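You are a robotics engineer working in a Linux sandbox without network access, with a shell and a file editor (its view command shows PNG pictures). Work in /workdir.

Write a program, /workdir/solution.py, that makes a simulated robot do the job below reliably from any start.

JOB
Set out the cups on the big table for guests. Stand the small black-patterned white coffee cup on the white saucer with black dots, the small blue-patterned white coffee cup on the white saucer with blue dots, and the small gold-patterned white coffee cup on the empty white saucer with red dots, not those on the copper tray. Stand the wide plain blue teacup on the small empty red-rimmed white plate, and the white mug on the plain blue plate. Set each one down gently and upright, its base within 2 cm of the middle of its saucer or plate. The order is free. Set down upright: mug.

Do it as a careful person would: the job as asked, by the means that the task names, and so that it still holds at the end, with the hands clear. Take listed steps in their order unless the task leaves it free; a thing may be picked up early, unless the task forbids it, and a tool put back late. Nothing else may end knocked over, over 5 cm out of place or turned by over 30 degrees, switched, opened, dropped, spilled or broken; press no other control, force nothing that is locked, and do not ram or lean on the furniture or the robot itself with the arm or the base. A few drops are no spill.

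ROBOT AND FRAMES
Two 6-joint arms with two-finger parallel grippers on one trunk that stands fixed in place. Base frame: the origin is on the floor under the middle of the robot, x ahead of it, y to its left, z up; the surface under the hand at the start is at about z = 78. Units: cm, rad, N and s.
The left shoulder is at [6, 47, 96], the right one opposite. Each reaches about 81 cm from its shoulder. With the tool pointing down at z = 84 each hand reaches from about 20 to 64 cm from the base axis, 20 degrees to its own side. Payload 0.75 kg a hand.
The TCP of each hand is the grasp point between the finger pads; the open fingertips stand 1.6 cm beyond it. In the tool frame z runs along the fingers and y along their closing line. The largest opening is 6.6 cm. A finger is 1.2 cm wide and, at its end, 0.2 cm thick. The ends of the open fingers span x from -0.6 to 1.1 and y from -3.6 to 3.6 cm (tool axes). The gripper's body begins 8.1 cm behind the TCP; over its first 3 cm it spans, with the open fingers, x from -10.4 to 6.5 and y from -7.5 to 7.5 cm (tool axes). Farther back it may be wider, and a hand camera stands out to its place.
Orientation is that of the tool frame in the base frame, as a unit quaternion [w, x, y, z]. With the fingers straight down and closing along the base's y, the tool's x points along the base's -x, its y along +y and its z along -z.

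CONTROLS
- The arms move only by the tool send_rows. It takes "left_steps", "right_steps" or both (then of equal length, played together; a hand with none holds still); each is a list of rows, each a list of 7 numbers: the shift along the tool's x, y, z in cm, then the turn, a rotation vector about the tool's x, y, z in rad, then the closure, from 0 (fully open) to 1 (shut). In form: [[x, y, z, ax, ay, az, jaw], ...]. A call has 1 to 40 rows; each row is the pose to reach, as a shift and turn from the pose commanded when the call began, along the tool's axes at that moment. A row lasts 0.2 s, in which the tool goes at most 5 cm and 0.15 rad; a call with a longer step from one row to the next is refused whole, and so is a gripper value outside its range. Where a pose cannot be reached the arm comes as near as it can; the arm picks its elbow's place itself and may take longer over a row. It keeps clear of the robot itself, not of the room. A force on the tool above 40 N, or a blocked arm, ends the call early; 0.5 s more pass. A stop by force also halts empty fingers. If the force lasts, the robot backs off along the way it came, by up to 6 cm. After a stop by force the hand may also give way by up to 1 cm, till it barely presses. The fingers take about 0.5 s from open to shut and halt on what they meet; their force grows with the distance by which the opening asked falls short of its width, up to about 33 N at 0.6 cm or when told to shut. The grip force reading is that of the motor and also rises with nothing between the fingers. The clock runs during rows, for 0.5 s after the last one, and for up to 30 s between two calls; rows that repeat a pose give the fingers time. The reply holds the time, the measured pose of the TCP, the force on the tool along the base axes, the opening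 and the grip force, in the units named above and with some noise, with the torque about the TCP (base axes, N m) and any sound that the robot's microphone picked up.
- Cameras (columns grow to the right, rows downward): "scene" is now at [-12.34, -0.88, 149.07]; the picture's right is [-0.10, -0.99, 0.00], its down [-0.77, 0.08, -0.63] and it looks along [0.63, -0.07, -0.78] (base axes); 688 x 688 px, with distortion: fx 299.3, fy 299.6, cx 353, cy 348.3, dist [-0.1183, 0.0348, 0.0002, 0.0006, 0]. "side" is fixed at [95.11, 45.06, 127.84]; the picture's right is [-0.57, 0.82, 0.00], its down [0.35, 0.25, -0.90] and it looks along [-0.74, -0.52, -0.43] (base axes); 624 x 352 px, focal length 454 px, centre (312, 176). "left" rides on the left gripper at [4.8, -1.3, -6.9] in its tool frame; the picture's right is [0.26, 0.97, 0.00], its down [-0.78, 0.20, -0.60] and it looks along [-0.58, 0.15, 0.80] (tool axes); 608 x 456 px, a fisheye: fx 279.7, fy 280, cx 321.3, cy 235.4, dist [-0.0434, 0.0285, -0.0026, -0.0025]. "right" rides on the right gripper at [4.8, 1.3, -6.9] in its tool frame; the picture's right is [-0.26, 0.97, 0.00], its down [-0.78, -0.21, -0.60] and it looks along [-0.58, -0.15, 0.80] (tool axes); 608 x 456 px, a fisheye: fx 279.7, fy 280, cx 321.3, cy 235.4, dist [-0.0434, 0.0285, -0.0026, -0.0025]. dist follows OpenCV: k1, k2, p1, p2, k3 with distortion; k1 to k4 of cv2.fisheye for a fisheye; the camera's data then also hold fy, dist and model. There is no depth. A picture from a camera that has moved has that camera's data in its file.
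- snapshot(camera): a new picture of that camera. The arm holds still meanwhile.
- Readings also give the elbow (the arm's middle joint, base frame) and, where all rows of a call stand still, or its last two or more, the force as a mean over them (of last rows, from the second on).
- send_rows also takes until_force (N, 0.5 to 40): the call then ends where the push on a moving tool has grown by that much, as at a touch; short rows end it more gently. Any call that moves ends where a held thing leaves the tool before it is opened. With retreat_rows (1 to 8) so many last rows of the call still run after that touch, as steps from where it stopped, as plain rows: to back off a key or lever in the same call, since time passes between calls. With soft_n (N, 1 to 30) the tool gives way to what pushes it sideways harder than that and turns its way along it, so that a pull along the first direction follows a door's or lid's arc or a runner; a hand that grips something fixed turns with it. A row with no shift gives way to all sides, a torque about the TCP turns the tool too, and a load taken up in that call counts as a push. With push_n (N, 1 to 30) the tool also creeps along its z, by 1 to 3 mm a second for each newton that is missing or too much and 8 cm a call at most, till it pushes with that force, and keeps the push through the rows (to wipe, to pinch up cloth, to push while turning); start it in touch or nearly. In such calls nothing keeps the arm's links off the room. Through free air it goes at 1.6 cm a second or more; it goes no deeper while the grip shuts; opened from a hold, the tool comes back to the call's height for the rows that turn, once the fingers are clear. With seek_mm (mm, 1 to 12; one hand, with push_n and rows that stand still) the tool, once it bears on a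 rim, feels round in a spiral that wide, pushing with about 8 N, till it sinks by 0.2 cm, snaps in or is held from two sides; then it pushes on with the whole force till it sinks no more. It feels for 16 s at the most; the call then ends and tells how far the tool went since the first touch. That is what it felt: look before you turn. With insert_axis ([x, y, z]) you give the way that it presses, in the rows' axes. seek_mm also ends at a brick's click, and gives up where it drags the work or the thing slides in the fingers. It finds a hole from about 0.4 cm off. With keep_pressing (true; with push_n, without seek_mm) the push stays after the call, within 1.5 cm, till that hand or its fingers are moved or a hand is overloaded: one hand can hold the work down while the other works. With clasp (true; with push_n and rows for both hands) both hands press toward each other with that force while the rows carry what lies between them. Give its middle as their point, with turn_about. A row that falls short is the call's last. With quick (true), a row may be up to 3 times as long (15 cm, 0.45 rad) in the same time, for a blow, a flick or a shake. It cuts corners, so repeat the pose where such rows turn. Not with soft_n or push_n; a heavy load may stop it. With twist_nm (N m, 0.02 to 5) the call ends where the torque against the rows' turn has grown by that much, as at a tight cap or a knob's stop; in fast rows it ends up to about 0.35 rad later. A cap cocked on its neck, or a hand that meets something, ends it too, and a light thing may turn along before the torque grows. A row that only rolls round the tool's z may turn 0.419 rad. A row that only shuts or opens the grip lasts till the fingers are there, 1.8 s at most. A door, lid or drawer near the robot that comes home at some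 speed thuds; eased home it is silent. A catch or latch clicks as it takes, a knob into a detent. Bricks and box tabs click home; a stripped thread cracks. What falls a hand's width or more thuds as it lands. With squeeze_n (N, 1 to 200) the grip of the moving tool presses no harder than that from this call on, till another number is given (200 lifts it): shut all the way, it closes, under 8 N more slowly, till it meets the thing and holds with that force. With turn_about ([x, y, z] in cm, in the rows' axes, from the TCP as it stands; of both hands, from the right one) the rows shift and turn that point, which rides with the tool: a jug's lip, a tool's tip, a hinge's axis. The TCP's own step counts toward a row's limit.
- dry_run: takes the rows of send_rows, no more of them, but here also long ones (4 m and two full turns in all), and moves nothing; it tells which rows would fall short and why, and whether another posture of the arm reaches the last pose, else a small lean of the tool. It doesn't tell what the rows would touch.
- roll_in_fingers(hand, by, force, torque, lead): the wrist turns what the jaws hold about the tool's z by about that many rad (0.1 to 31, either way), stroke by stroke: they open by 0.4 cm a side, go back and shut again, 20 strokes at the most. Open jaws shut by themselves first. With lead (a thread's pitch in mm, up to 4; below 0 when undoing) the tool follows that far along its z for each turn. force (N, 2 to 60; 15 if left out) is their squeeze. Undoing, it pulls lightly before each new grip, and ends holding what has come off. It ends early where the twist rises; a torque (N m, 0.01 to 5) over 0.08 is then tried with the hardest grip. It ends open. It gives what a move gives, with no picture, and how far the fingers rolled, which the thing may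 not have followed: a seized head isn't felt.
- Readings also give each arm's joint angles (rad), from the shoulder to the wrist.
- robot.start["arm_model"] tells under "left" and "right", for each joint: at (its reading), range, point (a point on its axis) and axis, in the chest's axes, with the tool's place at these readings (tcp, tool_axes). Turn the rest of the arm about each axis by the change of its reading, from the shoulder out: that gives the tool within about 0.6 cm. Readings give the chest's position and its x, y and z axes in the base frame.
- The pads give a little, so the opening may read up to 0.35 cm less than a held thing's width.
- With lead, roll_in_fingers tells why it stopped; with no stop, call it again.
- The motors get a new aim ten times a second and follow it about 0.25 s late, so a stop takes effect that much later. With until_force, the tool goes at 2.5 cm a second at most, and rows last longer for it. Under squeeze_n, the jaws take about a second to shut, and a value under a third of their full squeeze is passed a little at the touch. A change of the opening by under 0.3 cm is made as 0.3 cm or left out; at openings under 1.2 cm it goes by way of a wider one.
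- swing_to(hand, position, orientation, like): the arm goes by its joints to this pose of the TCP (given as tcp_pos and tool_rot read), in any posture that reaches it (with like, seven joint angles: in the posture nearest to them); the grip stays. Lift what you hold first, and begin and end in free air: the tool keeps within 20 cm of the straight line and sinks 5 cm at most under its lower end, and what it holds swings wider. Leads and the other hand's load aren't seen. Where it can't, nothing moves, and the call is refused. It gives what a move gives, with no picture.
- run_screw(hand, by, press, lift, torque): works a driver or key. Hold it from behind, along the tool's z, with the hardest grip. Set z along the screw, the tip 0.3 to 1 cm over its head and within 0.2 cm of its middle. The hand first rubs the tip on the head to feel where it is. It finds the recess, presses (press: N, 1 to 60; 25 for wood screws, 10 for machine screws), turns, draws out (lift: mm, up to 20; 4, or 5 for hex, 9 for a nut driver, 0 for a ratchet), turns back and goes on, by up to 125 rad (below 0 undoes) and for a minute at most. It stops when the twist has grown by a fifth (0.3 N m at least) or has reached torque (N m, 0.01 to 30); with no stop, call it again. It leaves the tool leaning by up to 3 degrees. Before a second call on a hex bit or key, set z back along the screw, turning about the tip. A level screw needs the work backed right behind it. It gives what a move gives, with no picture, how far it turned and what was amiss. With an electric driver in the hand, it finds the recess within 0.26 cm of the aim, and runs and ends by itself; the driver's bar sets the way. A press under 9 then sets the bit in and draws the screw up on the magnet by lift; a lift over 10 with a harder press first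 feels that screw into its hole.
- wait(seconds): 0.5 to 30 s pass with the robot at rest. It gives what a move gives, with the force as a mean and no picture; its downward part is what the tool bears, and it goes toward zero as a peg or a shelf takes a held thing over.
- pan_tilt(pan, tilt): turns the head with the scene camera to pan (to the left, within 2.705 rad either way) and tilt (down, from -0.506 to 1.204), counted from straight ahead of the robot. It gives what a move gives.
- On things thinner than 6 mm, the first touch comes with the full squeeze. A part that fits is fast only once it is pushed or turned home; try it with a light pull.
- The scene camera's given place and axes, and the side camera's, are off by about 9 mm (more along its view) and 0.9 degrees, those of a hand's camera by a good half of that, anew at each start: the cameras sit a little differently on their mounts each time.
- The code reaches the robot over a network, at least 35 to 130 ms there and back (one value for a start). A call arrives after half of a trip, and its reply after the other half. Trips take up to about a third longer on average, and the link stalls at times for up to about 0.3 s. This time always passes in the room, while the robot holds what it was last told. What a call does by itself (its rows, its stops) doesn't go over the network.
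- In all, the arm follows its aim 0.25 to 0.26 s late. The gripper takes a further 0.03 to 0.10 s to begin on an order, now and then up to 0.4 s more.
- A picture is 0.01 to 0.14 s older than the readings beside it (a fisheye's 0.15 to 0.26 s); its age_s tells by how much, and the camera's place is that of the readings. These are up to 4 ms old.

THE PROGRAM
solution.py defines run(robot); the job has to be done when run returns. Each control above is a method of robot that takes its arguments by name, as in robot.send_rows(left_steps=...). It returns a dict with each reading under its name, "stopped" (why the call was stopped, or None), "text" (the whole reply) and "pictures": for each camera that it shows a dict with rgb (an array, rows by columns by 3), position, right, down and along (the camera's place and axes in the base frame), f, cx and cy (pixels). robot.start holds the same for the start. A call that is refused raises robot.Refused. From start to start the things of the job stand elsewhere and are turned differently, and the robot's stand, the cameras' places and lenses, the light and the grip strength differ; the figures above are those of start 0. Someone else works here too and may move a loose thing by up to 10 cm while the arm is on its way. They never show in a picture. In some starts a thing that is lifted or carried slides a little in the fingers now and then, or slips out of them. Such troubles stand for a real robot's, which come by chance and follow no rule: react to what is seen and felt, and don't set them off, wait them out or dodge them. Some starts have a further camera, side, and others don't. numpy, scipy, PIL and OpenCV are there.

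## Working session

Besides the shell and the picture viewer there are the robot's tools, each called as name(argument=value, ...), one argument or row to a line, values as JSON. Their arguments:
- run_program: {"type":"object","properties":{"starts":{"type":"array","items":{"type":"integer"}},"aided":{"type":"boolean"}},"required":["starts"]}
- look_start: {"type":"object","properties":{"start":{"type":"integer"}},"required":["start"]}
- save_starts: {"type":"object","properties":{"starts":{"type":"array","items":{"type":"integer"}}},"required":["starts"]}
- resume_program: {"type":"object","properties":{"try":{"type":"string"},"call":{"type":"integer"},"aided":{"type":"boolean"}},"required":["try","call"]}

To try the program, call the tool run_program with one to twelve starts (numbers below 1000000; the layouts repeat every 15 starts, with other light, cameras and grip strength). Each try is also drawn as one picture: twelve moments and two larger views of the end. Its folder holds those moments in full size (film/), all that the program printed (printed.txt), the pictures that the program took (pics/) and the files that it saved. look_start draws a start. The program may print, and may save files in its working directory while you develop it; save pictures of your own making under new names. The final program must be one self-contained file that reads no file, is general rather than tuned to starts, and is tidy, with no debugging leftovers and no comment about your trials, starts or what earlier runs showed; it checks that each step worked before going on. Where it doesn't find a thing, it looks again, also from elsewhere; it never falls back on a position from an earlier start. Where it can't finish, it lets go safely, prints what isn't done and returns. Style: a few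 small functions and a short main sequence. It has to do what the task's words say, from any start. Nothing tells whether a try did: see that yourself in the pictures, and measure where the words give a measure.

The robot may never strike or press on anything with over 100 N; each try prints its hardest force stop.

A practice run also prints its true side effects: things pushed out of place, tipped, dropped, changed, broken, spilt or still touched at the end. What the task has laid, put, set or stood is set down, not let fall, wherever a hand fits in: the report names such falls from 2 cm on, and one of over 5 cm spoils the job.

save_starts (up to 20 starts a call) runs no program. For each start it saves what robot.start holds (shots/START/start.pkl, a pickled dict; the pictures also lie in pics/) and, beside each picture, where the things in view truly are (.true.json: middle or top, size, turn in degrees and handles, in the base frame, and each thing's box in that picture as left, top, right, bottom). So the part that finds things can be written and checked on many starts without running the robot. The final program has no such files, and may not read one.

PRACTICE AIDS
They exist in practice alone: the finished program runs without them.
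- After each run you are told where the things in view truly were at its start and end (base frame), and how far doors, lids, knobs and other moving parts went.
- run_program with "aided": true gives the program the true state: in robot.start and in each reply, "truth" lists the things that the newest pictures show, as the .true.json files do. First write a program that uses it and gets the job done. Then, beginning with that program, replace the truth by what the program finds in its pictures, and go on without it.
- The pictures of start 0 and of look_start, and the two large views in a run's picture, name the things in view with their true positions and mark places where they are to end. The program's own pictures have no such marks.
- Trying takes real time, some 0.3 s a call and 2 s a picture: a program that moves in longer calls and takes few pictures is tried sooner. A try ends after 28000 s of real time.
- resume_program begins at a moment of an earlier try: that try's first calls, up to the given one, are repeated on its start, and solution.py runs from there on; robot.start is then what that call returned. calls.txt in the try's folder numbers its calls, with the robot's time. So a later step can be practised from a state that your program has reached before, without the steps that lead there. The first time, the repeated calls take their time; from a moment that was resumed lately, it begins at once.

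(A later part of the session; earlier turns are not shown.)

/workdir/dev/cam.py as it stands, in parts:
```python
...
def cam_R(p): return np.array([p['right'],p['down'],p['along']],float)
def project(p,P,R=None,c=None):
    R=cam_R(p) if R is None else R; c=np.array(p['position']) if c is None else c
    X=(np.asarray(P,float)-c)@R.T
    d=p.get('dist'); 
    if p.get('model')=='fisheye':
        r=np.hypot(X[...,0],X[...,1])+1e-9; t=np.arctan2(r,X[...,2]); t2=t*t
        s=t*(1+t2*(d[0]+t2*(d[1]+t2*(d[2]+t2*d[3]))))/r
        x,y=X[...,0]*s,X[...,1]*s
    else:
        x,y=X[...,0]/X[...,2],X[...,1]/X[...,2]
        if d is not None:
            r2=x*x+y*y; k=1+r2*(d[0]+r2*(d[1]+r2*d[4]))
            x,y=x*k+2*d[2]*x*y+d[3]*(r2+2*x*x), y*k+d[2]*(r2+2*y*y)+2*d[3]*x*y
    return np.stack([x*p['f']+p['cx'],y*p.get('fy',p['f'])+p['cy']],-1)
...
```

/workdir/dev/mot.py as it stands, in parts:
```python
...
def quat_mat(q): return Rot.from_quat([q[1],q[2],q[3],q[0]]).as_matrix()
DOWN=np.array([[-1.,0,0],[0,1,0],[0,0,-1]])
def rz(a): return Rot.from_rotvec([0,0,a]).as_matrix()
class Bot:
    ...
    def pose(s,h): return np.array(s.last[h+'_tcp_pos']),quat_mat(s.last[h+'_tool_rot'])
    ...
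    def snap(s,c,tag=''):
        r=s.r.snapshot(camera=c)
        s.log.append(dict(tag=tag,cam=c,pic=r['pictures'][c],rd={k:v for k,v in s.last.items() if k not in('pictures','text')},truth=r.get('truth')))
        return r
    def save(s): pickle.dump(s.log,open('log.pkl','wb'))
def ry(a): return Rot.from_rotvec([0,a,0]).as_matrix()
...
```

View /tmp/a.png

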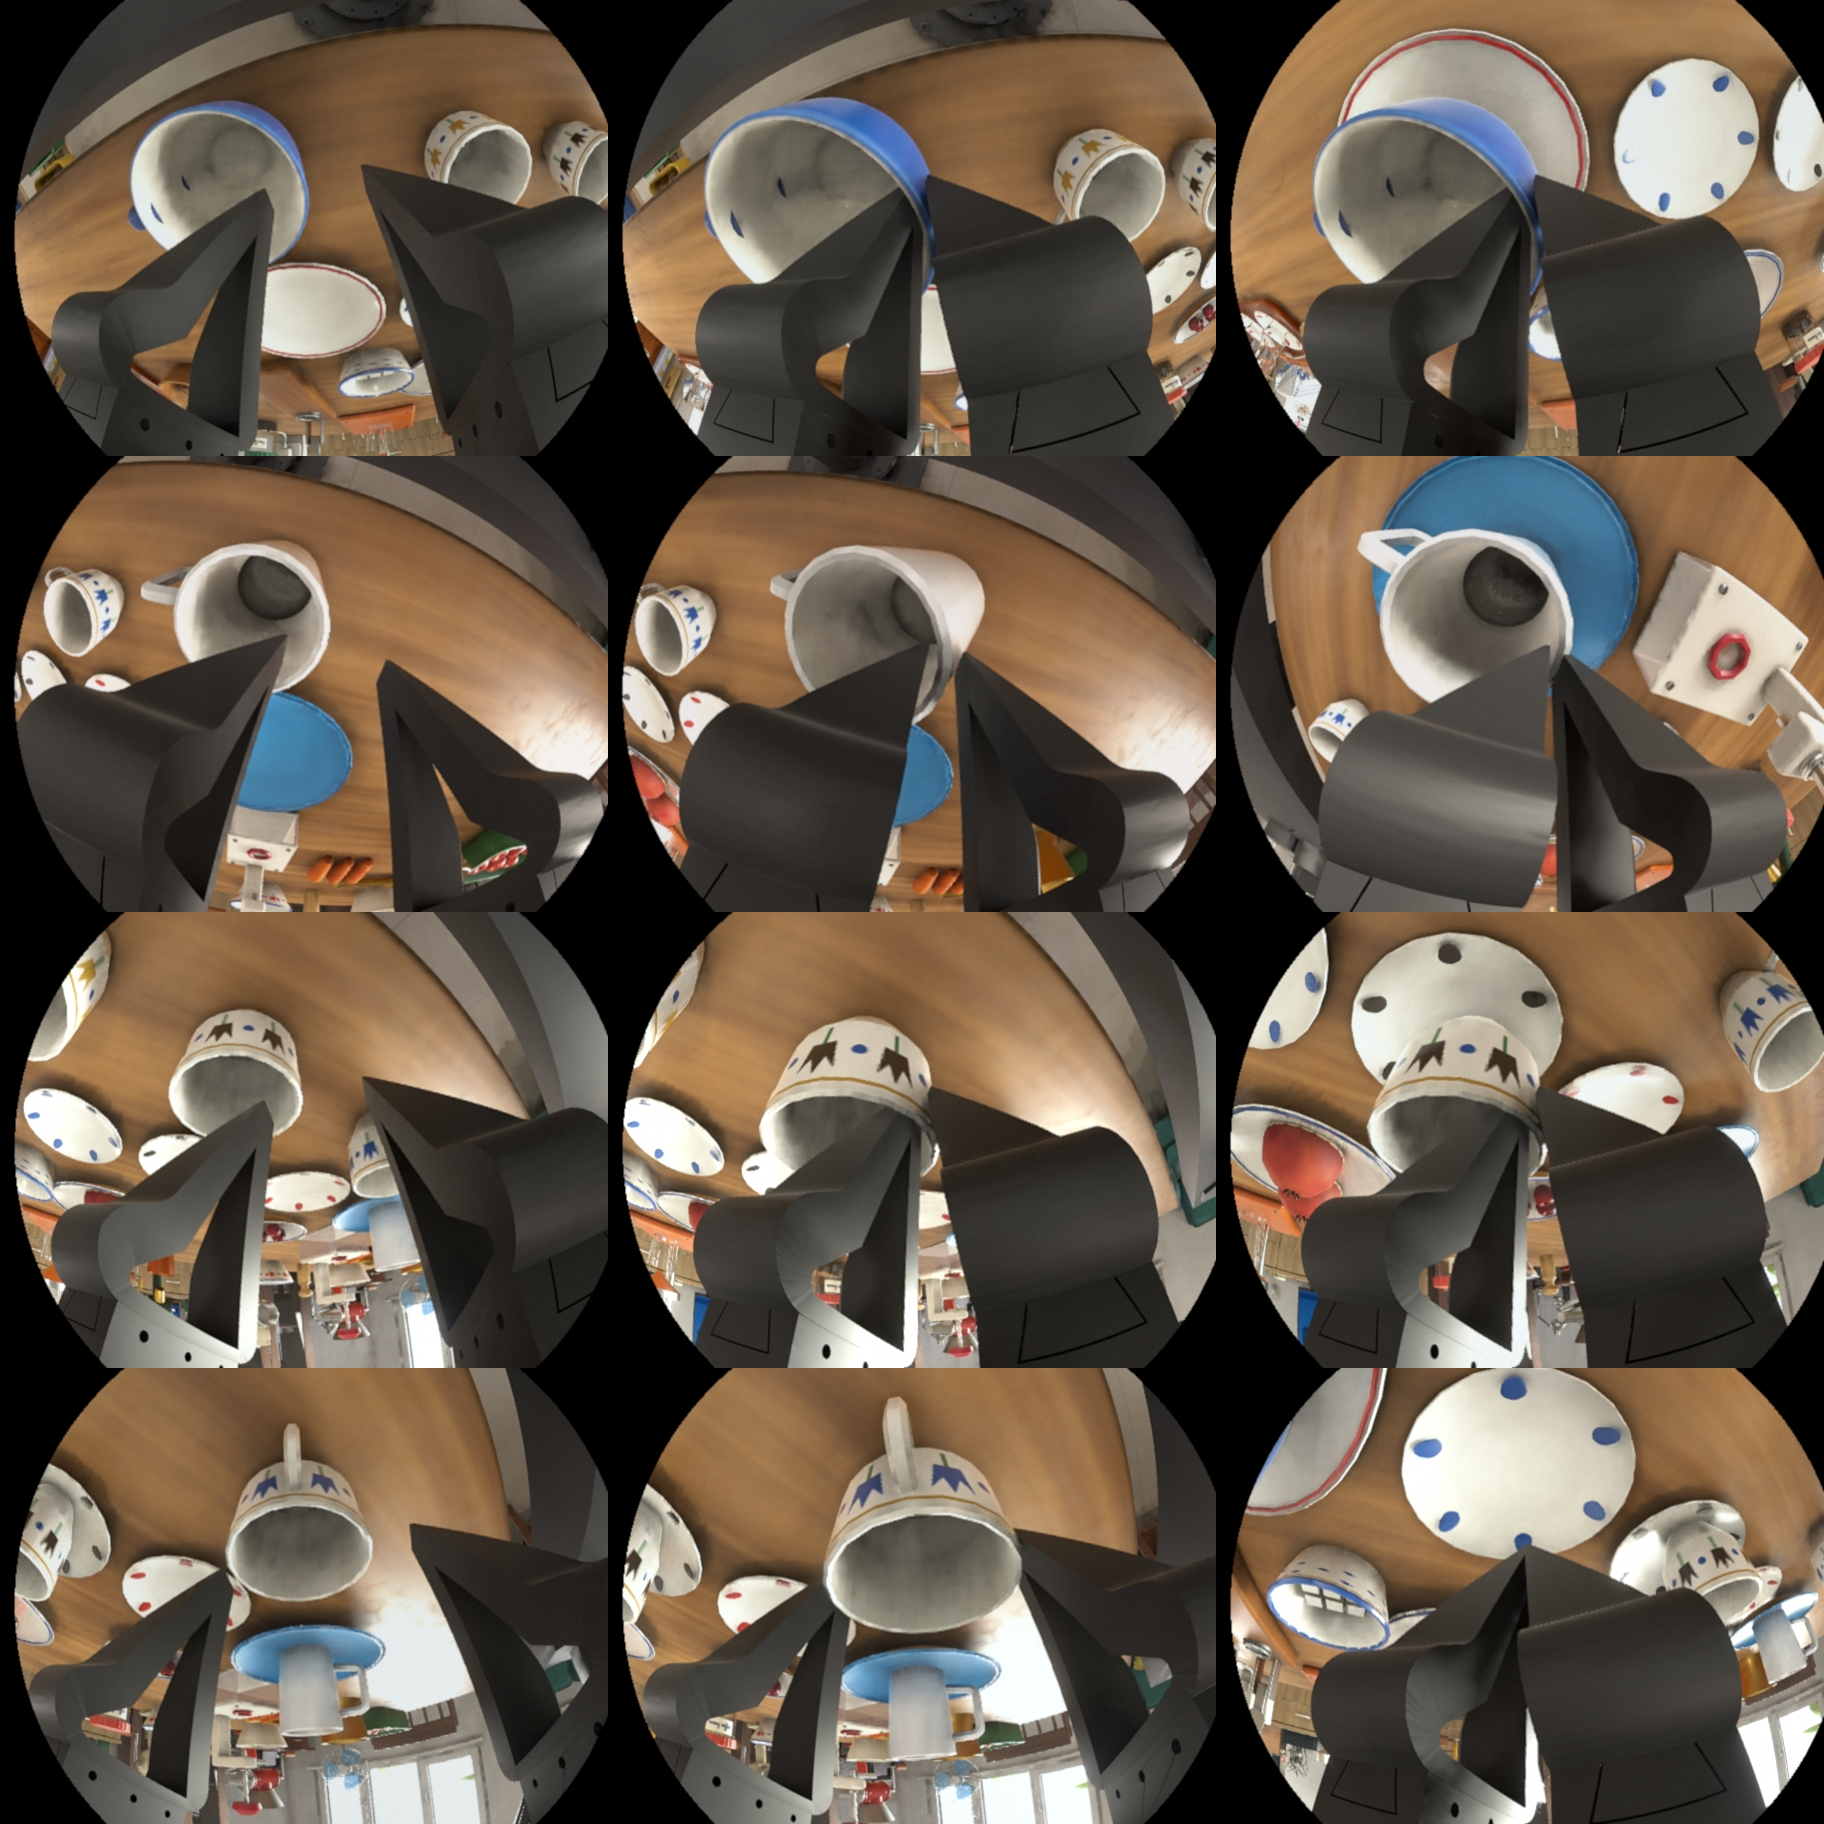

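```bash
cd /workdir; cat dev/mot.py > solution.py; cat >> solution.py <<'E'
def run(robot):
    b=Bot(robot)
    rng=np.random.default_rng(1)
    out=[]
    cmd={h:[b.pose(h)[0],DOWN.copy()] for h in('left','right')}
    def mv(h,p,R,step=2.5,hold=1):
        p0,R0=cmd[h]
        d=R0.T@(np.array(p)-p0); w=Rot.from_matrix(R0.T@R).as_rotvec()
        n=int(max(1,np.ceil(np.linalg.norm(d)/step),np.ceil(np.linalg.norm(w)/0.13)))
        rows=[[float(v) for v in (*(d*k/n),*(w*k/n),0)] for k in range(1,n+1)]
        r=robot.send_rows(**{h+'_steps':rows+[rows[-1]]*hold})
        cmd[h]=[np.array(p,float),R]
        out.append(dict(h=h,p=np.array(p,float),R=R,hold=hold,rd={k:v for k,v in r.items() if k not in('pictures','text','truth')}))
        if r['stopped']: print(r['stopped'])
        b.last=r
    mv('left',[25,35,100],DOWN); mv('right',[25,-35,100],DOWN)
    for h,s in(('left',1),('right',-1)):
        for k in range(8):
            p=np.array([rng.uniform(24,42),s*rng.uniform(5,32),rng.uniform(92,96)]); R=rz(-s*rng.uniform(-0.3,1.6))@DOWN@ry(-rng.uniform(0,0.2))
            mv(h,p,R); b.snap(h,'rand')
            mv(h,p+[0,0,4],R); mv(h,p+[0,0,4],R,hold=5); mv(h,p,R); b.snap(h,'rand');mv(h,p+[3,0,0],R); mv(h,p+[3,3,0],R)
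        mv(h,[25,35*s,100],DOWN)
    pickle.dump(dict(out=out,model=robot.start['arm_model']),open('ident.pkl','wb'))
    b.snap('scene')
    b.save()
E
```

```text
(no output)
```

run_program(
  starts=[3,7],
  aided=true,
)

```text
start 3: the program ran to its end; ended at 152 s after 133 calls; force stops 0; side effects: none; picture: runs/005_start3/film.png
truly, at the start (base frame, cm): black patterned coffee cup middle [29.0, -3.2, 80.6], turned 1.0 degrees; black patterned coffee saucer middle [43.0, -0.3, 78.8], turned -90.0 degrees; blue patterned coffee cup middle [26.6, 9.2, 80.6], turned -79.0 degrees; blue patterned coffee saucer middle [43.0, -12.3, 78.8], turned -90.0 degrees; gold patterned coffee cup middle [24.4, -12.1, 80.6], turned -41.0 degrees; tea saucer middle [43.0, 11.7, 78.8], turned -90.0 degrees; teacup middle [27.0, -38.1, 81.1], turned -90.0 degrees; meze plate middle [41.5, -31.0, 79.0], turned 2.0 degrees; mug middle [28.7, 34.6, 82.3], turned -90.0 degrees; blue dessert plate middle [43.0, 27.0, 79.0], turned -90.0 degrees; sugar cube middle [55.0, -19.1, 79.1], turned -91.0 degrees; sugar cube middle [55.0, -21.0, 79.1], turned -92.0 degrees; sugar cube middle [55.0, -22.9, 79.1], turned -90.0 degrees; sugar bowl middle [56.0, -21.2, 79.8], turned -90.0 degrees; sugar cube middle [57.0, -19.1, 79.1], turned -93.0 degrees; cherry stoner plunger middle [56.5, 29.0, 96.2], slid to -0.0 (shut 0.0, open 4.6)
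truly, at the end (base frame, cm): black patterned coffee cup middle [29.0, -3.2, 80.6], turned 1.0 degrees; black patterned coffee saucer middle [43.0, -0.3, 78.8], turned -90.0 degrees; blue patterned coffee cup middle [26.6, 9.2, 80.6], turned -79.0 degrees; blue patterned coffee saucer middle [43.0, -12.3, 78.8], turned -90.0 degrees; gold patterned coffee cup middle [24.4, -12.1, 80.6], turned -41.0 degrees; tea saucer middle [43.0, 11.7, 78.8], turned -90.0 degrees; teacup middle [27.0, -38.1, 81.1], turned -90.0 degrees; meze plate middle [41.5, -31.0, 79.0], turned 2.0 degrees; mug middle [28.7, 34.6, 82.3], turned -90.0 degrees; blue dessert plate middle [43.0, 27.0, 79.0], turned -90.0 degrees; cherry stoner plunger middle [56.5, 29.0, 96.2], slid to -0.0 (shut 0.0, open 4.6); walnut middle [53.2, -47.8, 79.9], turned -97.0 degrees; cherry stoner middle [58.0, 29.0, 84.5], turned -90.0 degrees; sugar cube middle [55.0, -22.9, 79.1], turned -90.0 degrees; sugar cube middle [55.0, -21.0, 79.1], turned -92.0 degrees; walnut middle [57.0, -45.9, 79.8], turned -179.0 degrees
truly, parts that move: cherry stoner plunger slides from 0 (shut) to 46 (open) mm: -0 at the start, -0 to -0 on the way, -0 at the end

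start 7: the program ran to its end; ended at 156 s after 133 calls; force stops 0; side effects: none; picture: runs/005_start7/film.png
truly, at the start (base frame, cm): black patterned coffee cup middle [32.5, 5.5, 80.6], turned -7.0 degrees; black patterned coffee saucer middle [48.0, 4.7, 78.8], turned -90.0 degrees; blue patterned coffee cup middle [31.6, 14.7, 80.6], turned 31.0 degrees; blue patterned coffee saucer middle [48.0, -7.3, 78.8], turned -90.0 degrees; gold patterned coffee cup middle [30.1, -6.8, 80.6], turned -111.0 degrees; tea saucer middle [48.0, 16.7, 78.8], turned -90.0 degrees; teacup middle [29.7, -32.7, 81.1], turned -90.0 degrees; meze plate middle [46.0, -21.0, 79.0], turned -90.0 degrees; mug middle [31.5, 32.8, 82.3], turned -90.0 degrees; blue dessert plate middle [45.5, 43.7, 79.0], turned -178.0 degrees; cherry stoner plunger middle [61.5, 34.0, 96.2], slid to -0.0 (shut 0.0, open 4.6); cherry middle [59.8, 20.1, 79.7], turned -36.0 degrees; cherry stoner middle [63.0, 34.0, 84.5], turned -90.0 degrees; cherry middle [61.9, 22.1, 79.7], turned 52.0 degrees; cherry middle [62.1, 17.9, 79.7], turned 27.0 degrees; cherry dish middle [62.0, 20.0, 79.0], turned -90.0 degrees
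truly, at the end (base frame, cm): black patterned coffee cup middle [32.5, 5.5, 80.6], turned -7.0 degrees; black patterned coffee saucer middle [48.0, 4.7, 78.8], turned -90.0 degrees; blue patterned coffee cup middle [31.6, 14.7, 80.6], turned 31.0 degrees; blue patterned coffee saucer middle [48.0, -7.3, 78.8], turned -90.0 degrees; gold patterned coffee cup middle [30.1, -6.8, 80.6], turned -111.0 degrees; tea saucer middle [48.0, 16.7, 78.8], turned -90.0 degrees; teacup middle [29.7, -32.7, 81.1], turned -90.0 degrees; meze plate middle [46.0, -21.0, 79.0], turned -90.0 degrees; mug middle [31.5, 32.8, 82.3], turned -90.0 degrees; blue dessert plate middle [45.5, 43.7, 79.0], turned -178.0 degrees; cherry stoner plunger middle [61.5, 34.0, 96.2], slid to -0.0 (shut 0.0, open 4.6); walnut middle [58.2, -42.8, 79.9], turned -97.0 degrees; walnut middle [62.0, -40.9, 79.8], turned -179.0 degrees; cherry stoner middle [63.0, 34.0, 84.5], turned -90.0 degrees; wooden walnut bowl middle [62.0, -43.7, 80.1], turned -90.0 degrees; cherry middle [59.8, 20.1, 79.7], turned -36.0 degrees
truly, parts that move: cherry stoner plunger slides from 0 (shut) to 46 (open) mm: -0 at the start, -0 to -0 on the way, -0 at the end
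```

```bash
cd /workdir; cat > dev/kin.py <<'E'
import numpy as np
from scipy.spatial.transform import Rotation as Rot
J=[0,1,3,4,5,6]
class Kin:
    def __init__(s,m,chest=(0,0,96)):
        s.at=np.array(m['at'])[J]; s.pt=np.array(m['point'])[J]+chest; s.ax=np.array(m['axis'])[J]; s.ax/=np.linalg.norm(s.ax,axis=1)[:,None]
        s.tcp=np.array(m['tcp'])+chest; s.R=np.array(m['tool_axes']).T
    def fk(s,q):
        R=np.eye(3); t=np.zeros(3); A=[];P=[]
        for a,p,d in zip(s.ax,s.pt,q-s.at):
            A.append(R@a);P.append(R@p+t)
            r=Rot.from_rotvec(a*d).as_matrix(); t=t+R@(p-r@p); R=R@r
        tcp=R@s.tcp+t; A=np.array(A)
        return tcp,R@s.R,np.vstack([np.cross(A,tcp-np.array(P)).T,A.T])
    def ik(s,p,R,q):
        for _ in range(30):
            p0,R0,Jm=s.fk(q); e=np.r_[p-p0,Rot.from_matrix(R@R0.T).as_rotvec()]
            q=q+np.linalg.solve(Jm,e)
            if np.abs(e).max()<1e-6: break
        return q
E
cat > /tmp/a.py <<'E'
import sys; sys.path.insert(0,'dev')
from kin import *; from mot import quat_mat
import pickle
np.set_printoptions(precision=1,suppress=True,linewidth=200)
for st in (3,7):
  D=pickle.load(open(f'runs/005_start{st}/ident.pkl','rb'))
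  K={h:Kin(D['model'][h]) for h in ('left','right')}; prev={}
  X=[]
  for o in D['out']:
    h=o['h']; q=np.array(o['rd'][h+'_joint angles'])[J]; p,R,Jm=K[h].fk(q)
    qc=K[h].ik(o['p'],o['R'],q)
    pm=np.array(o['rd'][h+'_tcp_pos']); qm=K[h].ik(pm,quat_mat(o['rd'][h+'_tool_rot']),q)
    tau=Jm.T@np.r_[np.array(o['rd'][h+'_ft_force'])/100,o['rd'][h+'_torque']]
    if h in prev and st==3 and len(X)<30: print(h[0],o['hold'],'fk err mm',10*(p-pm),'dq',1e3*(qc-prev[h]),'lag',1e3*(qc-qm),'tau',tau*10)
    if h in prev: X.append((qc-prev[h],qc-qm,tau,h=='left'))
    prev[h]=qc
  dq,lag,tau,lf=[np.array(a) for a in zip(*X)]
  for side in (True,False):
   for j in range(6):
    a=lag[(dq[:,j]>0.04)&(lf==side),j]*1e3;b=lag[(dq[:,j]<-0.04)&(lf==side),j]*1e3
    if len(a) and len(b): print(st,side,j,'pos %.1f±%.1f neg %.1f±%.1f'%(a.mean(),a.std(),b.mean(),b.std()),'k',np.polyfit(lag[lf==side,j],tau[lf==side,j],1))
E
python3 /tmp/a.py
```

```text
l 1 fk err mm [-0.5 -0.2  0.2] dq [  -55.    373.7   -92.2    58.7  -314.9 -1585.3] lag [ -0.3  11.7   2.2   0.8 -27.8  -2.7] tau [ 1.8 10.5 46.9 -1.7 28.3 -0.3]
l 1 fk err mm [-0.1 -0.1 -0.1] dq [ -0.  -54.1 -84.2  -3.7 138.1   8.7] lag [ -0.6 -17.7  -1.9  -0.8 -15.3   1.6] tau [-3.  26.3 25.  -2.2 -2.9 -0. ]
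l 5 fk err mm [-0.1  0.2  0. ] dq [-0. -0.  0.  0.  0. -0.] lag [ -0.8 -15.1  -0.9  -1.9 -15.    0.3] tau [ 0.  22.9 21.8 -0.  -2.1 -0.4]
l 1 fk err mm [-0.1  0.2 -0.1] dq [   0.    54.1   84.2    3.7 -138.1   -8.7] lag [ -0.3  11.8  14.8   3.  -23.4  -6.8] tau [ -1.2 -17.7 -21.   -0.7  -0.6  -0.1]
l 1 fk err mm [ 0.1 -0.1  0.4] dq [-43.3  80.7 -97.6   1.   19.2 -42.8] lag [ -4.6  11.2  -1.1   3.  -15.   -7.6] tau [ 4.5 10.6 49.8 -0.4 23.9 -0.1]
l 1 fk err mm [ 0.3 -0.1  0.3] dq [-82.7 -37.3  46.    2.9  -4.1 -84.3] lag [ -2.  -15.   10.9   1.6 -18.5  -4.1] tau [  0.9  -0.7 -47.9   1.  -28.8  -0.2]
l 1 fk err mm [-0.3  0.  -0.4] dq [ 271.9  -25.   -10.7  -62.5   57.  1059.1] lag [  6.2 -11.2  -2.2  -1.2 -12.4   5.3] tau [-2.8 23.4 30.8 -0.5  3.2 -0.1]
l 1 fk err mm [-0.3  0.1  0.1] dq [ -0.  -47.9 -87.7  -0.  135.6   0.1] lag [  2.4 -16.5  -5.9  -0.3  -7.8   3.7] tau [-1.9 27.5 23.4 -1.3 -5.  -0.1]
l 5 fk err mm [-0.5  0.1 -0.1] dq [-0.  0. -0. -0. -0.  0.] lag [  3.7 -15.9  -4.1  -1.8  -7.7   5.4] tau [-1.3 21.1 12.6 -0.7 -7.7 -0.2]
l 1 fk err mm [-0.2  0.3 -0.1] dq [   0.    47.9   87.7    0.  -135.6   -0.1] lag [  2.7  15.6  11.   -0.  -19.4   3.9] tau [ -1.9 -19.9 -21.8  -1.4   0.7  -0.3]
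l 1 fk err mm [0.  0.1 0.3] dq [-52.7  74.3 -90.8   0.3  16.5 -52.8] lag [ 0.4 14.4 -5.6 -0.3 -9.9 -0.9] tau [ 1.9  9.2 49.5  1.4 24.1  0.4]
l 1 fk err mm [-0.3 -0.   0.4] dq [-75.  -48.9  60.4   0.4 -11.5 -75.2] lag [  0.9 -16.7  16.    0.5 -22.7  -0.7] tau [  1.2  -2.6 -48.    0.7 -26.8   0.4]
l 1 fk err mm [ 0.  -0.2  0.8] dq [ 176.3  240.6 -308.2   29.9   19.7 -288.7] lag [  3.3   7.5  -2.4   4.  -11.6  -4.3] tau [-4.2 16.7 55.7 -2.3 27.8  0.4]
l 1 fk err mm [-0.   0.2 -0.4] dq [ -0.  -38.7 -84.5  -1.4 123.1   4. ] lag [  0.8 -25.9  -5.1   1.9 -11.5   1.9] tau [ 0.1 35.3 25.  -0.7 -2.9 -0.1]
l 5 fk err mm [0.1 0.3 0.1] dq [ 0.  0.  0.  0. -0.  0.] lag [  0.4 -24.2  -4.5   0.3  -9.6   0.8] tau [ 3.7 28.2 17.4  0.1 -3.8 -0.4]
l 1 fk err mm [-0.1 -0.5 -0.1] dq [   0.    38.7   84.5    1.4 -123.1   -4. ] lag [  0.6  13.3   6.7   2.8 -18.3  -2.4] tau [  1.7 -21.1 -22.   -0.2  -2.4   0.3]
l 1 fk err mm [0.3 0.3 0.3] dq [ -45.    72.4 -107.6    2.    36.5  -44.6] lag [-3.8 12.2 -9.8  2.3 -6.5 -3.4] tau [ 4.  14.8 58.  -0.2 31.8  0.1]
l 1 fk err mm [-0.4 -0.6  0.1] dq [-57.5 -55.   82.    3.5 -25.2 -59.5] lag [ -2.6 -26.   14.5   0.5 -22.5  -1.7] tau [ -1.   -2.6 -51.2  -0.3 -31.6  -0.1]
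l 1 fk err mm [-0.1 -0.1  0.1] dq [ 390.   138.3 -221.7  -79.   101.  1526.8] lag [ 5.9  9.7 -9.1 -1.4 -6.4  7.9] tau [-3.6 16.8 58.4  0.6 33.  -0.3]
l 1 fk err mm [ 0.4 -0.   0.7] dq [  0.  -28.9 -91.2   1.2 120.   -5.2] lag [  5.8 -19.9  -2.9  -2.5  -8.7   3.3] tau [-4.5 30.5 36.3 -0.8 10.2 -0.2]
l 5 fk err mm [-0.3 -0.1 -0.2] dq [-0. -0.  0.  0. -0. -0.] lag [  4.5 -20.3   1.5  -0.9 -11.5   2. ] tau [-6.6 23.4 31.1 -2.   9.9  0.1]
l 1 fk err mm [-0.3 -0.1  0.6] dq [  -0.    28.9   91.2   -1.2 -120.     5.2] lag [  4.2   7.2  10.7  -1.8 -16.5   4.9] tau [ -0.7 -25.7 -24.1   0.4  -2.9  -0.1]
l 1 fk err mm [-0.3 -0.7  0.4] dq [-52.8  58.  -93.2   2.2  33.  -54.8] lag [ -0.7   5.7  -3.5   0.4 -10.   -1.1] tau [ 0.7 22.7 63.6  1.8 36.2  0.5]
l 1 fk err mm [-0.3 -0.2 -0.1] dq [-39.4 -80.1 127.9   0.8 -49.3 -37.7] lag [ -3.9 -31.4  12.4   1.5 -17.2  -4.9] tau [  2.1  -2.1 -55.7  -0.9 -37.7   0.1]
l 1 fk err mm [0.2 0.5 0.1] dq [ -126.3   -38.8    60.6   189.3  -117.4 -1668.9] lag [ -3.  -16.6  -1.9   2.6 -11.7  -0.4] tau [ 6.5 27.6 27.1 -0.4  6.9 -0.1]
l 1 fk err mm [-0.  -0.1  0.3] dq [ -0.  -32.5 -88.3  -6.9 119.6  18.9] lag [ -2.  -25.3  -4.8  -2.1 -12.6   5.7] tau [ 0.7 38.  28.3 -1.5  0.6  0.1]
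l 5 fk err mm [-0.2 -0.1  0.4] dq [ 0.  0.  0.  0. -0.  0.] lag [ -1.7 -23.7  -5.2  -2.3  -9.9   6.2] tau [ 1.8 33.6 18.7 -0.2 -4.1 -0.1]
l 1 fk err mm [0.  0.  0.2] dq [   0.    32.5   88.3    6.9 -119.6  -18.9] lag [  1.1   9.3   9.6  -0.1 -17.3   1.8] tau [ -0.1 -28.7 -28.9   1.   -5.6  -0.3]
l 1 fk err mm [ 0.2 -0.2  0.4] dq [ -45.4   71.8 -112.2    3.4   46.5  -40.3] lag [ -1.4  12.2 -10.4  -0.1  -6.1  -0.2] tau [12.1 19.7 61.  -0.8 34.3 -0.2]
l 1 fk err mm [-0.1 -0.3  0.4] dq [-50.8 -63.3  99.2   8.8 -27.8 -58.5] lag [ -0.9 -28.8   9.4  -0.1 -15.3  -0.3] tau [  1.2  -5.  -57.9   4.  -37.    0.1]
3 True 0 pos 4.4±1.4 neg -2.2±1.8 k [-71.   0.]
3 True 1 pos 9.6±3.4 neg -25.2±7.4 k [-26.2   0.9]
3 True 2 pos 11.6±4.8 neg -3.8±4.2 k [-430.6    2.3]
3 True 3 pos 2.3±1.1 neg -1.3±1.9 k [ 3. -0.]
3 True 4 pos -10.5±3.3 neg -18.0±4.6 k [210.4   3.3]
3 True 5 pos 5.9±2.3 neg -2.3±2.0 k [-2.4 -0. ]
3 False 0 pos 2.3±2.2 neg -2.7±2.7 k [-36.7  -0.1]
3 False 1 pos 9.8±3.3 neg -17.6±4.5 k [-59.3   0.9]
3 False 2 pos 14.8±3.8 neg -3.1±3.8 k [-364.6    2.8]
3 False 3 pos 2.3±5.3 neg -5.6±3.1 k [-4.2  0. ]
3 False 4 pos -10.4±3.6 neg -18.6±3.7 k [109.6   2.1]
3 False 5 pos 4.0±4.6 neg -2.0±3.9 k [ 1.2 -0. ]
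7 True 0 pos 3.1±1.1 neg -3.7±1.6 k [-64.3  -0.1]
7 True 1 pos 9.1±4.4 neg -25.4±8.0 k [-32.8   0.9]
7 True 2 pos 9.3±4.1 neg -6.6±5.3 k [-409.1    1.2]
7 True 3 pos 5.2±1.8 neg 0.2±2.1 k [-2.3  0. ]
7 True 4 pos -8.5±5.1 neg -16.5±4.1 k [164.4   2.1]
7 True 5 pos 4.7±2.0 neg -2.1±4.2 k [1. 0.]
7 False 0 pos 4.1±2.0 neg -1.9±2.6 k [-71.4   0.1]
7 False 1 pos 13.1±3.7 neg -16.5±6.2 k [-54.6   1. ]
7 False 2 pos 13.0±2.2 neg -2.4±3.7 k [-430.4    2.9]
7 False 3 pos 0.2±1.3 neg -4.7±4.6 k [-6.6  0. ]
7 False 4 pos -13.1±3.0 neg -19.8±3.0 k [76.8  1.8]
7 False 5 pos 7.7±3.8 neg -0.5±4.1 k [ 1.1 -0. ]
```

```bash
cd /workdir; cat > dev/vis0.py <<'E'
import numpy as np, cv2
from scipy.spatial.transform import Rotation as Rot
from cam import project
PROF={'coffee':[(1.7,0),(2.2,1.2),(2.8,2.4),(2.85,5.2)],
 'teacup':[(1.9,0),(2.7,1),(3.45,2),(3.9,3),(4.2,4.5),(4.3,6.2)],
 'mug':[(3.15,0),(3.2,8.5)],'saucer':[(5.0,1.6)],'meze':[(7.5,2.1)],'blueplate':[(8.3,2.1)]}
WALL={'coffee':0.3,'teacup':0.3,'mug':0.35}
def kind_of(n):
    return 'saucer' if 'saucer' in n else 'coffee' if 'coffee' in n else 'meze' if 'meze' in n else 'blueplate' if 'dessert' in n else n if n in('mug','teacup') else None
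def true_things(truth):
    out={}
    for t in truth:
        k=kind_of(t['name'])
        if not k or t['name']=='saucer': continue
        c=np.array(t['centre'],float)
        if k in WALL:
            a=np.radians(t['yaw']); c[:2]-=(t['size'][0]-t['size'][1])/2*np.array([np.cos(a),np.sin(a)])
        c[2]-=t['size'][2]/2
        out[t['name']]=(k,c,t['yaw'],t['tilt'])
    return out
def field(rgb,sig=0.8):
    im=cv2.GaussianBlur(rgb.astype(np.float32),(0,0),sig)+12
    l=np.log(im); ch=np.dstack([l.mean(2),1.5*(l[...,0]-l[...,2]),1.5*(l[...,0]-l[...,1])])
    gx=cv2.Sobel(ch,cv2.CV_32F,1,0)/8; gy=cv2.Sobel(ch,cv2.CV_32F,0,1)/8
    xx,yy,xy=(gx*gx).sum(2),(gy*gy).sum(2),(gx*gy).sum(2)
    m=np.sqrt(xx+yy)+1e-6
    return np.dstack([yy-xx,-2*xy])/(m*(m+0.08))[...,None]
def sample(img,uv):
    s=uv.shape[:-1]; uv=uv.reshape(-1,s[-1],2).astype(np.float32)
    return cv2.remap(img,uv,None,cv2.INTER_LINEAR).reshape(*s,-1)
def outline(prof,wall,eye,n=64):
    a=np.linspace(0,2*np.pi,n,endpoint=False); u=np.stack([np.cos(a),np.sin(a),0*a],1); t=np.stack([-u[:,1],u[:,0],0*a],1)
    rings=[u*r+[0,0,z] for r,z in prof]
    if len(prof)==1: return rings[0],t
    P=np.vstack(rings); d=P-eye; ax=d.mean(0); ax/=np.linalg.norm(ax)
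    B=np.linalg.svd(ax[None])[2][1:]
    q=(d@B.T)/(d@ax)[:,None]
    i=cv2.convexHull(q.astype(np.float32),returnPoints=False)[:,0]; i=np.r_[i,i[0]]
    s=np.r_[0,np.cumsum(np.linalg.norm(np.diff(q[i],axis=0),axis=1))]
    at=(np.arange(n)+.5)/n*s[-1]; k=np.searchsorted(s,at)-1
    T=P[i[k+1]]-P[i[k]]; S=P[i[k]]+T*((at-s[k])/(s[k+1]-s[k]))[:,None]; T/=np.linalg.norm(T,axis=1)[:,None]
    r,z=prof[-1]
    return np.vstack([S,u*(r-wall)+[0,0,z]]),np.vstack([T,t])
def edge_score(F,pic,P,T,R=None,c=None):
    uv=project(pic,P,R,c); d=project(pic,P+0.05*T,R,c)-uv; f=sample(F,uv)
    return (f[...,0]*(d[...,0]**2-d[...,1]**2)+f[...,1]*2*d[...,0]*d[...,1])/((d*d).sum(-1)+1e-12)
E
cat > /tmp/a.py <<'E'
import sys; sys.path.insert(0,'dev')
from vis0 import *; from cam import cam_R
from mot import quat_mat
import pickle,json
from scipy.optimize import minimize
np.set_printoptions(precision=2,suppress=True,linewidth=200)
res=[]
for st,run in((3,'005_start3'),(7,'005_start7'),(0,'002_start0')):
  L=pickle.load(open(f'runs/{run}/log.pkl','rb'))
  TT=true_things(json.load(open(f'shots/{st}/pics/000_scene.true.json'))['things'])
  for e in L:
    if e['cam']=='scene': continue
    pic=e['pic']; F=field(pic['rgb']); R0=cam_R(pic); c0=np.array(pic['position']); h=e['cam']; tcp=np.array(e['rd'][h+'_tcp_pos'])
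    P=[];T=[]
    for n,(k,c,_,_) in TT.items():
        p,t=outline(PROF[k],WALL.get(k),c0-c); P.append(p+c);T.append(t)
    P=np.vstack(P);T=np.vstack(T)
    def sc(x,F):
        D=Rot.from_rotvec(x[:,3:]*0.05).as_matrix()
        Q=np.einsum('nji,npj->npi',D,P[None]-tcp-x[:,None,:3])+tcp
        return edge_score(F,pic,Q,np.einsum('nji,pj->npi',D,T)).mean(1)
    rng=np.random.default_rng(0); m=np.zeros(6); C=np.diag([.5,.5,.5,1,1,1.])**2
    for it in range(16):
        Fb=cv2.GaussianBlur(F,(0,0),max(0.3,5*0.78**it))
        x=rng.multivariate_normal(m,C,400); s=sc(x,Fb); el=x[np.argsort(-s)[:40]]
        C=0.7*(el-m).T@(el-m)/40+0.3*C; m=el.mean(0)
    D=Rot.from_rotvec(m[3:]*0.05).as_matrix()
    R=R0@D.T; c=D@(c0-tcp)+tcp+m[:3]
    Rt=quat_mat(e['rd'][h+'_tool_rot'])
    print(st,h[0],tcp,'dpos',m[:3],'drot',np.degrees(m[3:]*.05),'tool dpos',Rt.T@m[:3],'drot',Rt.T@np.degrees(m[3:]*.05),'%.2f'%s.max())
    res.append((st,pic,R,c,TT))
pickle.dump(res,open('/tmp/calib.pkl','wb'))
ims=[]
for st,pic,R,c,TT in res[::9][:9]:
    im=pic['rgb'].copy()
    for n,(k,cc,_,_) in TT.items():
        p,t=outline(PROF[k],WALL.get(k),c-cc)
        for uv in project(pic,p+cc,R,c): cv2.circle(im,tuple(np.int32(uv*8)),6,(0,255,0),-1,cv2.LINE_AA,3)
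    ims.append(im)
cv2.imwrite('/tmp/a.png',np.vstack([np.hstack(ims[i*3:i*3+3]) for i in range(3)])[...,::-1])
E
time python3 /tmp/a.py | awk 'NR%2==1'
```

```text
3 l [32.82 30.87 92.99] dpos [-0.11 -0.52 -0.71] drot [-1.4   1.41  0.91] tool dpos [-0.47 -0.14  0.74] drot [ 1.45 -1.31 -0.98] 0.54
3 l [31.45 27.7  93.22] dpos [ 0.21 -0.28 -0.51] drot [-0.75  2.17  0.83] tool dpos [-0.35 -0.07  0.5 ] drot [ 2.04  1.09 -0.79] 0.23
3 l [37.48 19.87 93.55] dpos [ 1.   -0.29 -0.05] drot [-0.74  5.34  0.81] tool dpos [-0.64  0.83  0.08] drot [ 5.18  1.29 -1.09] 0.26
3 l [32.17  9.06 93.79] dpos [ 0.47  0.13 -0.75] drot [0.26 1.89 0.73] tool dpos [-0.42  0.17  0.77] drot [-0.13  1.9  -0.71] 0.27
3 l [37.19 12.73 93.08] dpos [-0.35 -0.57 -0.8 ] drot [-1.33  0.99  0.67] tool dpos [-0.43 -0.33  0.9 ] drot [ 0.87 -1.35 -0.8 ] 0.39
3 l [37.13 19.61 92.48] dpos [ 0.82 -0.31 -0.53] drot [0.09 2.84 1.12] tool dpos [-0.71 -0.31  0.66] drot [-0.26  2.86 -1.05] 0.16
3 l [33.33  8.5  94.66] dpos [ 0.6  -0.16 -0.8 ] drot [-1.09  2.44  0.18] tool dpos [-0.29  0.49  0.84] drot [ 2.63 -0.06 -0.48] 0.29
3 l [40.49  6.33 94.3 ] dpos [ 0.49 -0.   -0.82] drot [-0.65  2.11 -0.45] tool dpos [-0.41  0.26  0.82] drot [1.7  1.41 0.45] 0.22
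3 r [ 35.15 -28.33  94.59] dpos [ 0.01 -0.03 -0.58] drot [ 1.9   1.63 -1.58] tool dpos [ 0.09 -0.03  0.57] drot [-1.91  1.24  1.9 ] 0.19
3 r [ 33.05 -19.09  95.22] dpos [ 0.33 -0.32 -0.73] drot [ 1.47  2.47 -1.38] tool dpos [-0.22 -0.31  0.77] drot [-1.19  2.48  1.6 ] 0.28
3 r [ 36.28 -26.14  92.32] dpos [ 0.    0.33 -0.55] drot [ 2.15  1.91 -1.2 ] tool dpos [-0.3   0.1   0.56] drot [-2.49 -1.39  1.24] 0.24
3 r [ 25.76 -28.04  95.61] dpos [-0.09  0.39 -0.56] drot [ 1.89  2.15 -1.11] tool dpos [-0.32  0.17  0.59] drot [-2.38 -1.41  1.32] 0.51
3 r [28.83 -5.51 94.78] dpos [ 0.65 -0.39 -0.21] drot [ 1.03  4.18 -0.5 ] tool dpos [ 0.06 -0.76  0.2 ] drot [-4.02  1.11  1.17] 0.30
3 r [ 28.97 -10.77  93.81] dpos [ 0.2   0.09 -0.5 ] drot [ 0.97  2.52 -1.21] tool dpos [-0.07 -0.16  0.51] drot [-2.47 -0.08  1.63] 0.40
3 r [ 26.79 -17.85  95.35] dpos [ 0.2  -0.04 -0.75] drot [ 1.18  2.25 -1.07] tool dpos [-0.09 -0.13  0.76] drot [-2.01  1.4   1.26] 0.33
3 r [ 24.7  -23.12  95.69] dpos [ 0.04  0.33 -0.51] drot [ 1.5   2.3  -1.08] tool dpos [-0.24  0.06  0.56] drot [-2.44 -0.76  1.48] 0.47
7 l [32.73 30.95 92.84] dpos [-0.31  0.03  0.31] drot [ 0.61 -1.82 -2.68] tool dpos [ 0.03 -0.31 -0.31] drot [-1.71  0.52  2.77] 0.53
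7 l [31.3  27.67 93.05] dpos [-0.3  -0.54  0.75] drot [ 1.28 -0.88 -2.67] tool dpos [-0.13 -0.61 -0.75] drot [-1.6   0.24  2.63] 0.25
7 l [37.41 19.92 93.5 ] dpos [-0.18 -0.2   0.03] drot [ 0.1  -1.79 -2.77] tool dpos [-0.12 -0.24 -0.02] drot [-1.55 -0.56  2.86] 0.23
7 l [32.18  9.02 93.78] dpos [ 0.05 -0.48  0.47] drot [ 1.05 -1.08 -2.68] tool dpos [-0.11 -0.47 -0.47] drot [-1.01 -1.    2.72] 0.37
7 l [37.28 12.78 93.  ] dpos [-0.3  -0.12  0.25] drot [ 0.31 -1.73 -2.87] tool dpos [-0.15 -0.3  -0.22] drot [-1.24  0.35  3.11] 0.43
7 l [37.02 19.75 92.36] dpos [-0.22 -0.59  0.54] drot [ 1.41 -2.64 -2.73] tool dpos [ 0.11 -0.58 -0.58] drot [-0.93 -2.68  2.88] 0.23
7 l [33.27  8.49 94.58] dpos [-0.13 -0.14 -0.05] drot [ 0.1  -2.1  -3.07] tool dpos [-0.07 -0.17  0.06] drot [-1.62 -0.73  3.27] 0.31
7 l [40.45  6.33 94.29] dpos [ 0.06 -0.43  0.51] drot [ 0.78 -0.41 -3.04] tool dpos [-0.28 -0.32 -0.51] drot [-0.87  0.06  3.05] 0.25
7 r [ 35.06 -28.42  94.68] dpos [-1.01  0.11  0.17] drot [-3.66 -5.53  5.29] tool dpos [ 0.93  0.3  -0.31] drot [ 3.75 -4.74 -5.96] 0.16
7 r [ 32.93 -19.08  95.42] dpos [-0.22  0.27  0.04] drot [-2.66 -3.52  5.29] tool dpos [ 0.22  0.27 -0.07] drot [ 1.75 -3.57 -5.63] 0.31
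7 r [ 36.26 -26.09  92.24] dpos [-0.12 -0.36  0.08] drot [-2.24 -3.38  5.45] tool dpos [ 0.37 -0.01 -0.09] drot [ 3.83  1.05 -5.51] 0.29
7 r [ 25.68 -28.    95.6 ] dpos [ 0.14 -0.48 -0.03] drot [-1.88 -3.65  5.57] tool dpos [ 0.45 -0.24 -0.01] drot [ 3.48  1.13 -5.88] 0.44
7 r [28.96 -5.46 94.94] dpos [-0.02 -0.15  0.07] drot [-1.51 -3.95  5.25] tool dpos [ 0.12 -0.06 -0.09] drot [ 3.3  -0.59 -5.85] 0.39
7 r [ 28.98 -10.79  93.72] dpos [ 0.07 -0.22 -0.01] drot [-1.5  -3.96  5.57] tool dpos [ 0.18 -0.14 -0.02] drot [ 3.29  0.14 -6.17] 0.43
7 r [ 26.9  -18.07  95.23] dpos [-0.18 -0.08 -0.11] drot [-1.47 -4.15  5.83] tool dpos [0.2  0.02 0.09] drot [ 2.69 -2.96 -6.11] 0.26
7 r [ 24.39 -23.19  95.67] dpos [ 0.02 -0.48 -0.07] drot [-1.7  -3.98  5.52] tool dpos [ 0.46 -0.16 -0.01] drot [ 3.36  0.48 -6.14] 0.44
0 l [30.02 25.08 98.01] dpos [-0.01 -0.09 -0.36] drot [0.05 3.05 2.1 ] tool dpos [ 0.01 -0.09  0.36] drot [-0.05  3.04 -2.1 ] 0.34
0 l [29.81  9.98 91.53] dpos [ 0.63 -0.22 -0.25] drot [0.48 3.26 2.33] tool dpos [-0.28 -0.6   0.25] drot [-2.67  1.96 -2.3 ] 0.21
0 l [30.04 -0.09 92.15] dpos [ 0.38  0.09 -0.21] drot [0.41 2.83 1.87] tool dpos [-0.38  0.09  0.2 ] drot [-0.41  2.82 -1.88] 0.37
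0 l [40.01 25.06 92.  ] dpos [ 1.4  -0.28  0.31] drot [-0.38  8.66  0.75] tool dpos [-1.39 -0.29 -0.3 ] drot [ 0.34  8.66 -0.78] 0.14
0 l [ 24.94  35.03 100.08] dpos [-0.3   0.03 -0.81] drot [-1.14  2.34  1.45] tool dpos [0.3  0.03 0.81] drot [ 1.14  2.33 -1.46] 0.30
0 r [30.14 -9.91 91.84] dpos [ 0.25  0.56 -0.25] drot [ 0.95 -2.06 -0.33] tool dpos [-0.25  0.56  0.25] drot [-0.95 -2.06  0.33] 0.38
0 r [ 29.96 -10.11  91.71] dpos [ 0.21  0.87 -0.09] drot [ 0.64 -1.31 -0.21] tool dpos [-0.77  0.45  0.08] drot [ 0.5  -1.37  0.21] 0.37
0 r [40.04 -5.   92.03] dpos [ 0.01  0.86 -0.28] drot [ 0.06 -1.75 -0.39] tool dpos [-0.62  0.59  0.28] drot [ 1.22 -1.26  0.39] 0.23
0 r [ 39.93 -25.09  92.01] dpos [-0.27 -0.   -0.13] drot [-0.55 -3.34  0.21] tool dpos [ 0.01 -0.27  0.13] drot [-3.3  -0.76 -0.22] 0.18
real	2m11.147s
user	2m0.174s
sys	0m13.448s
```

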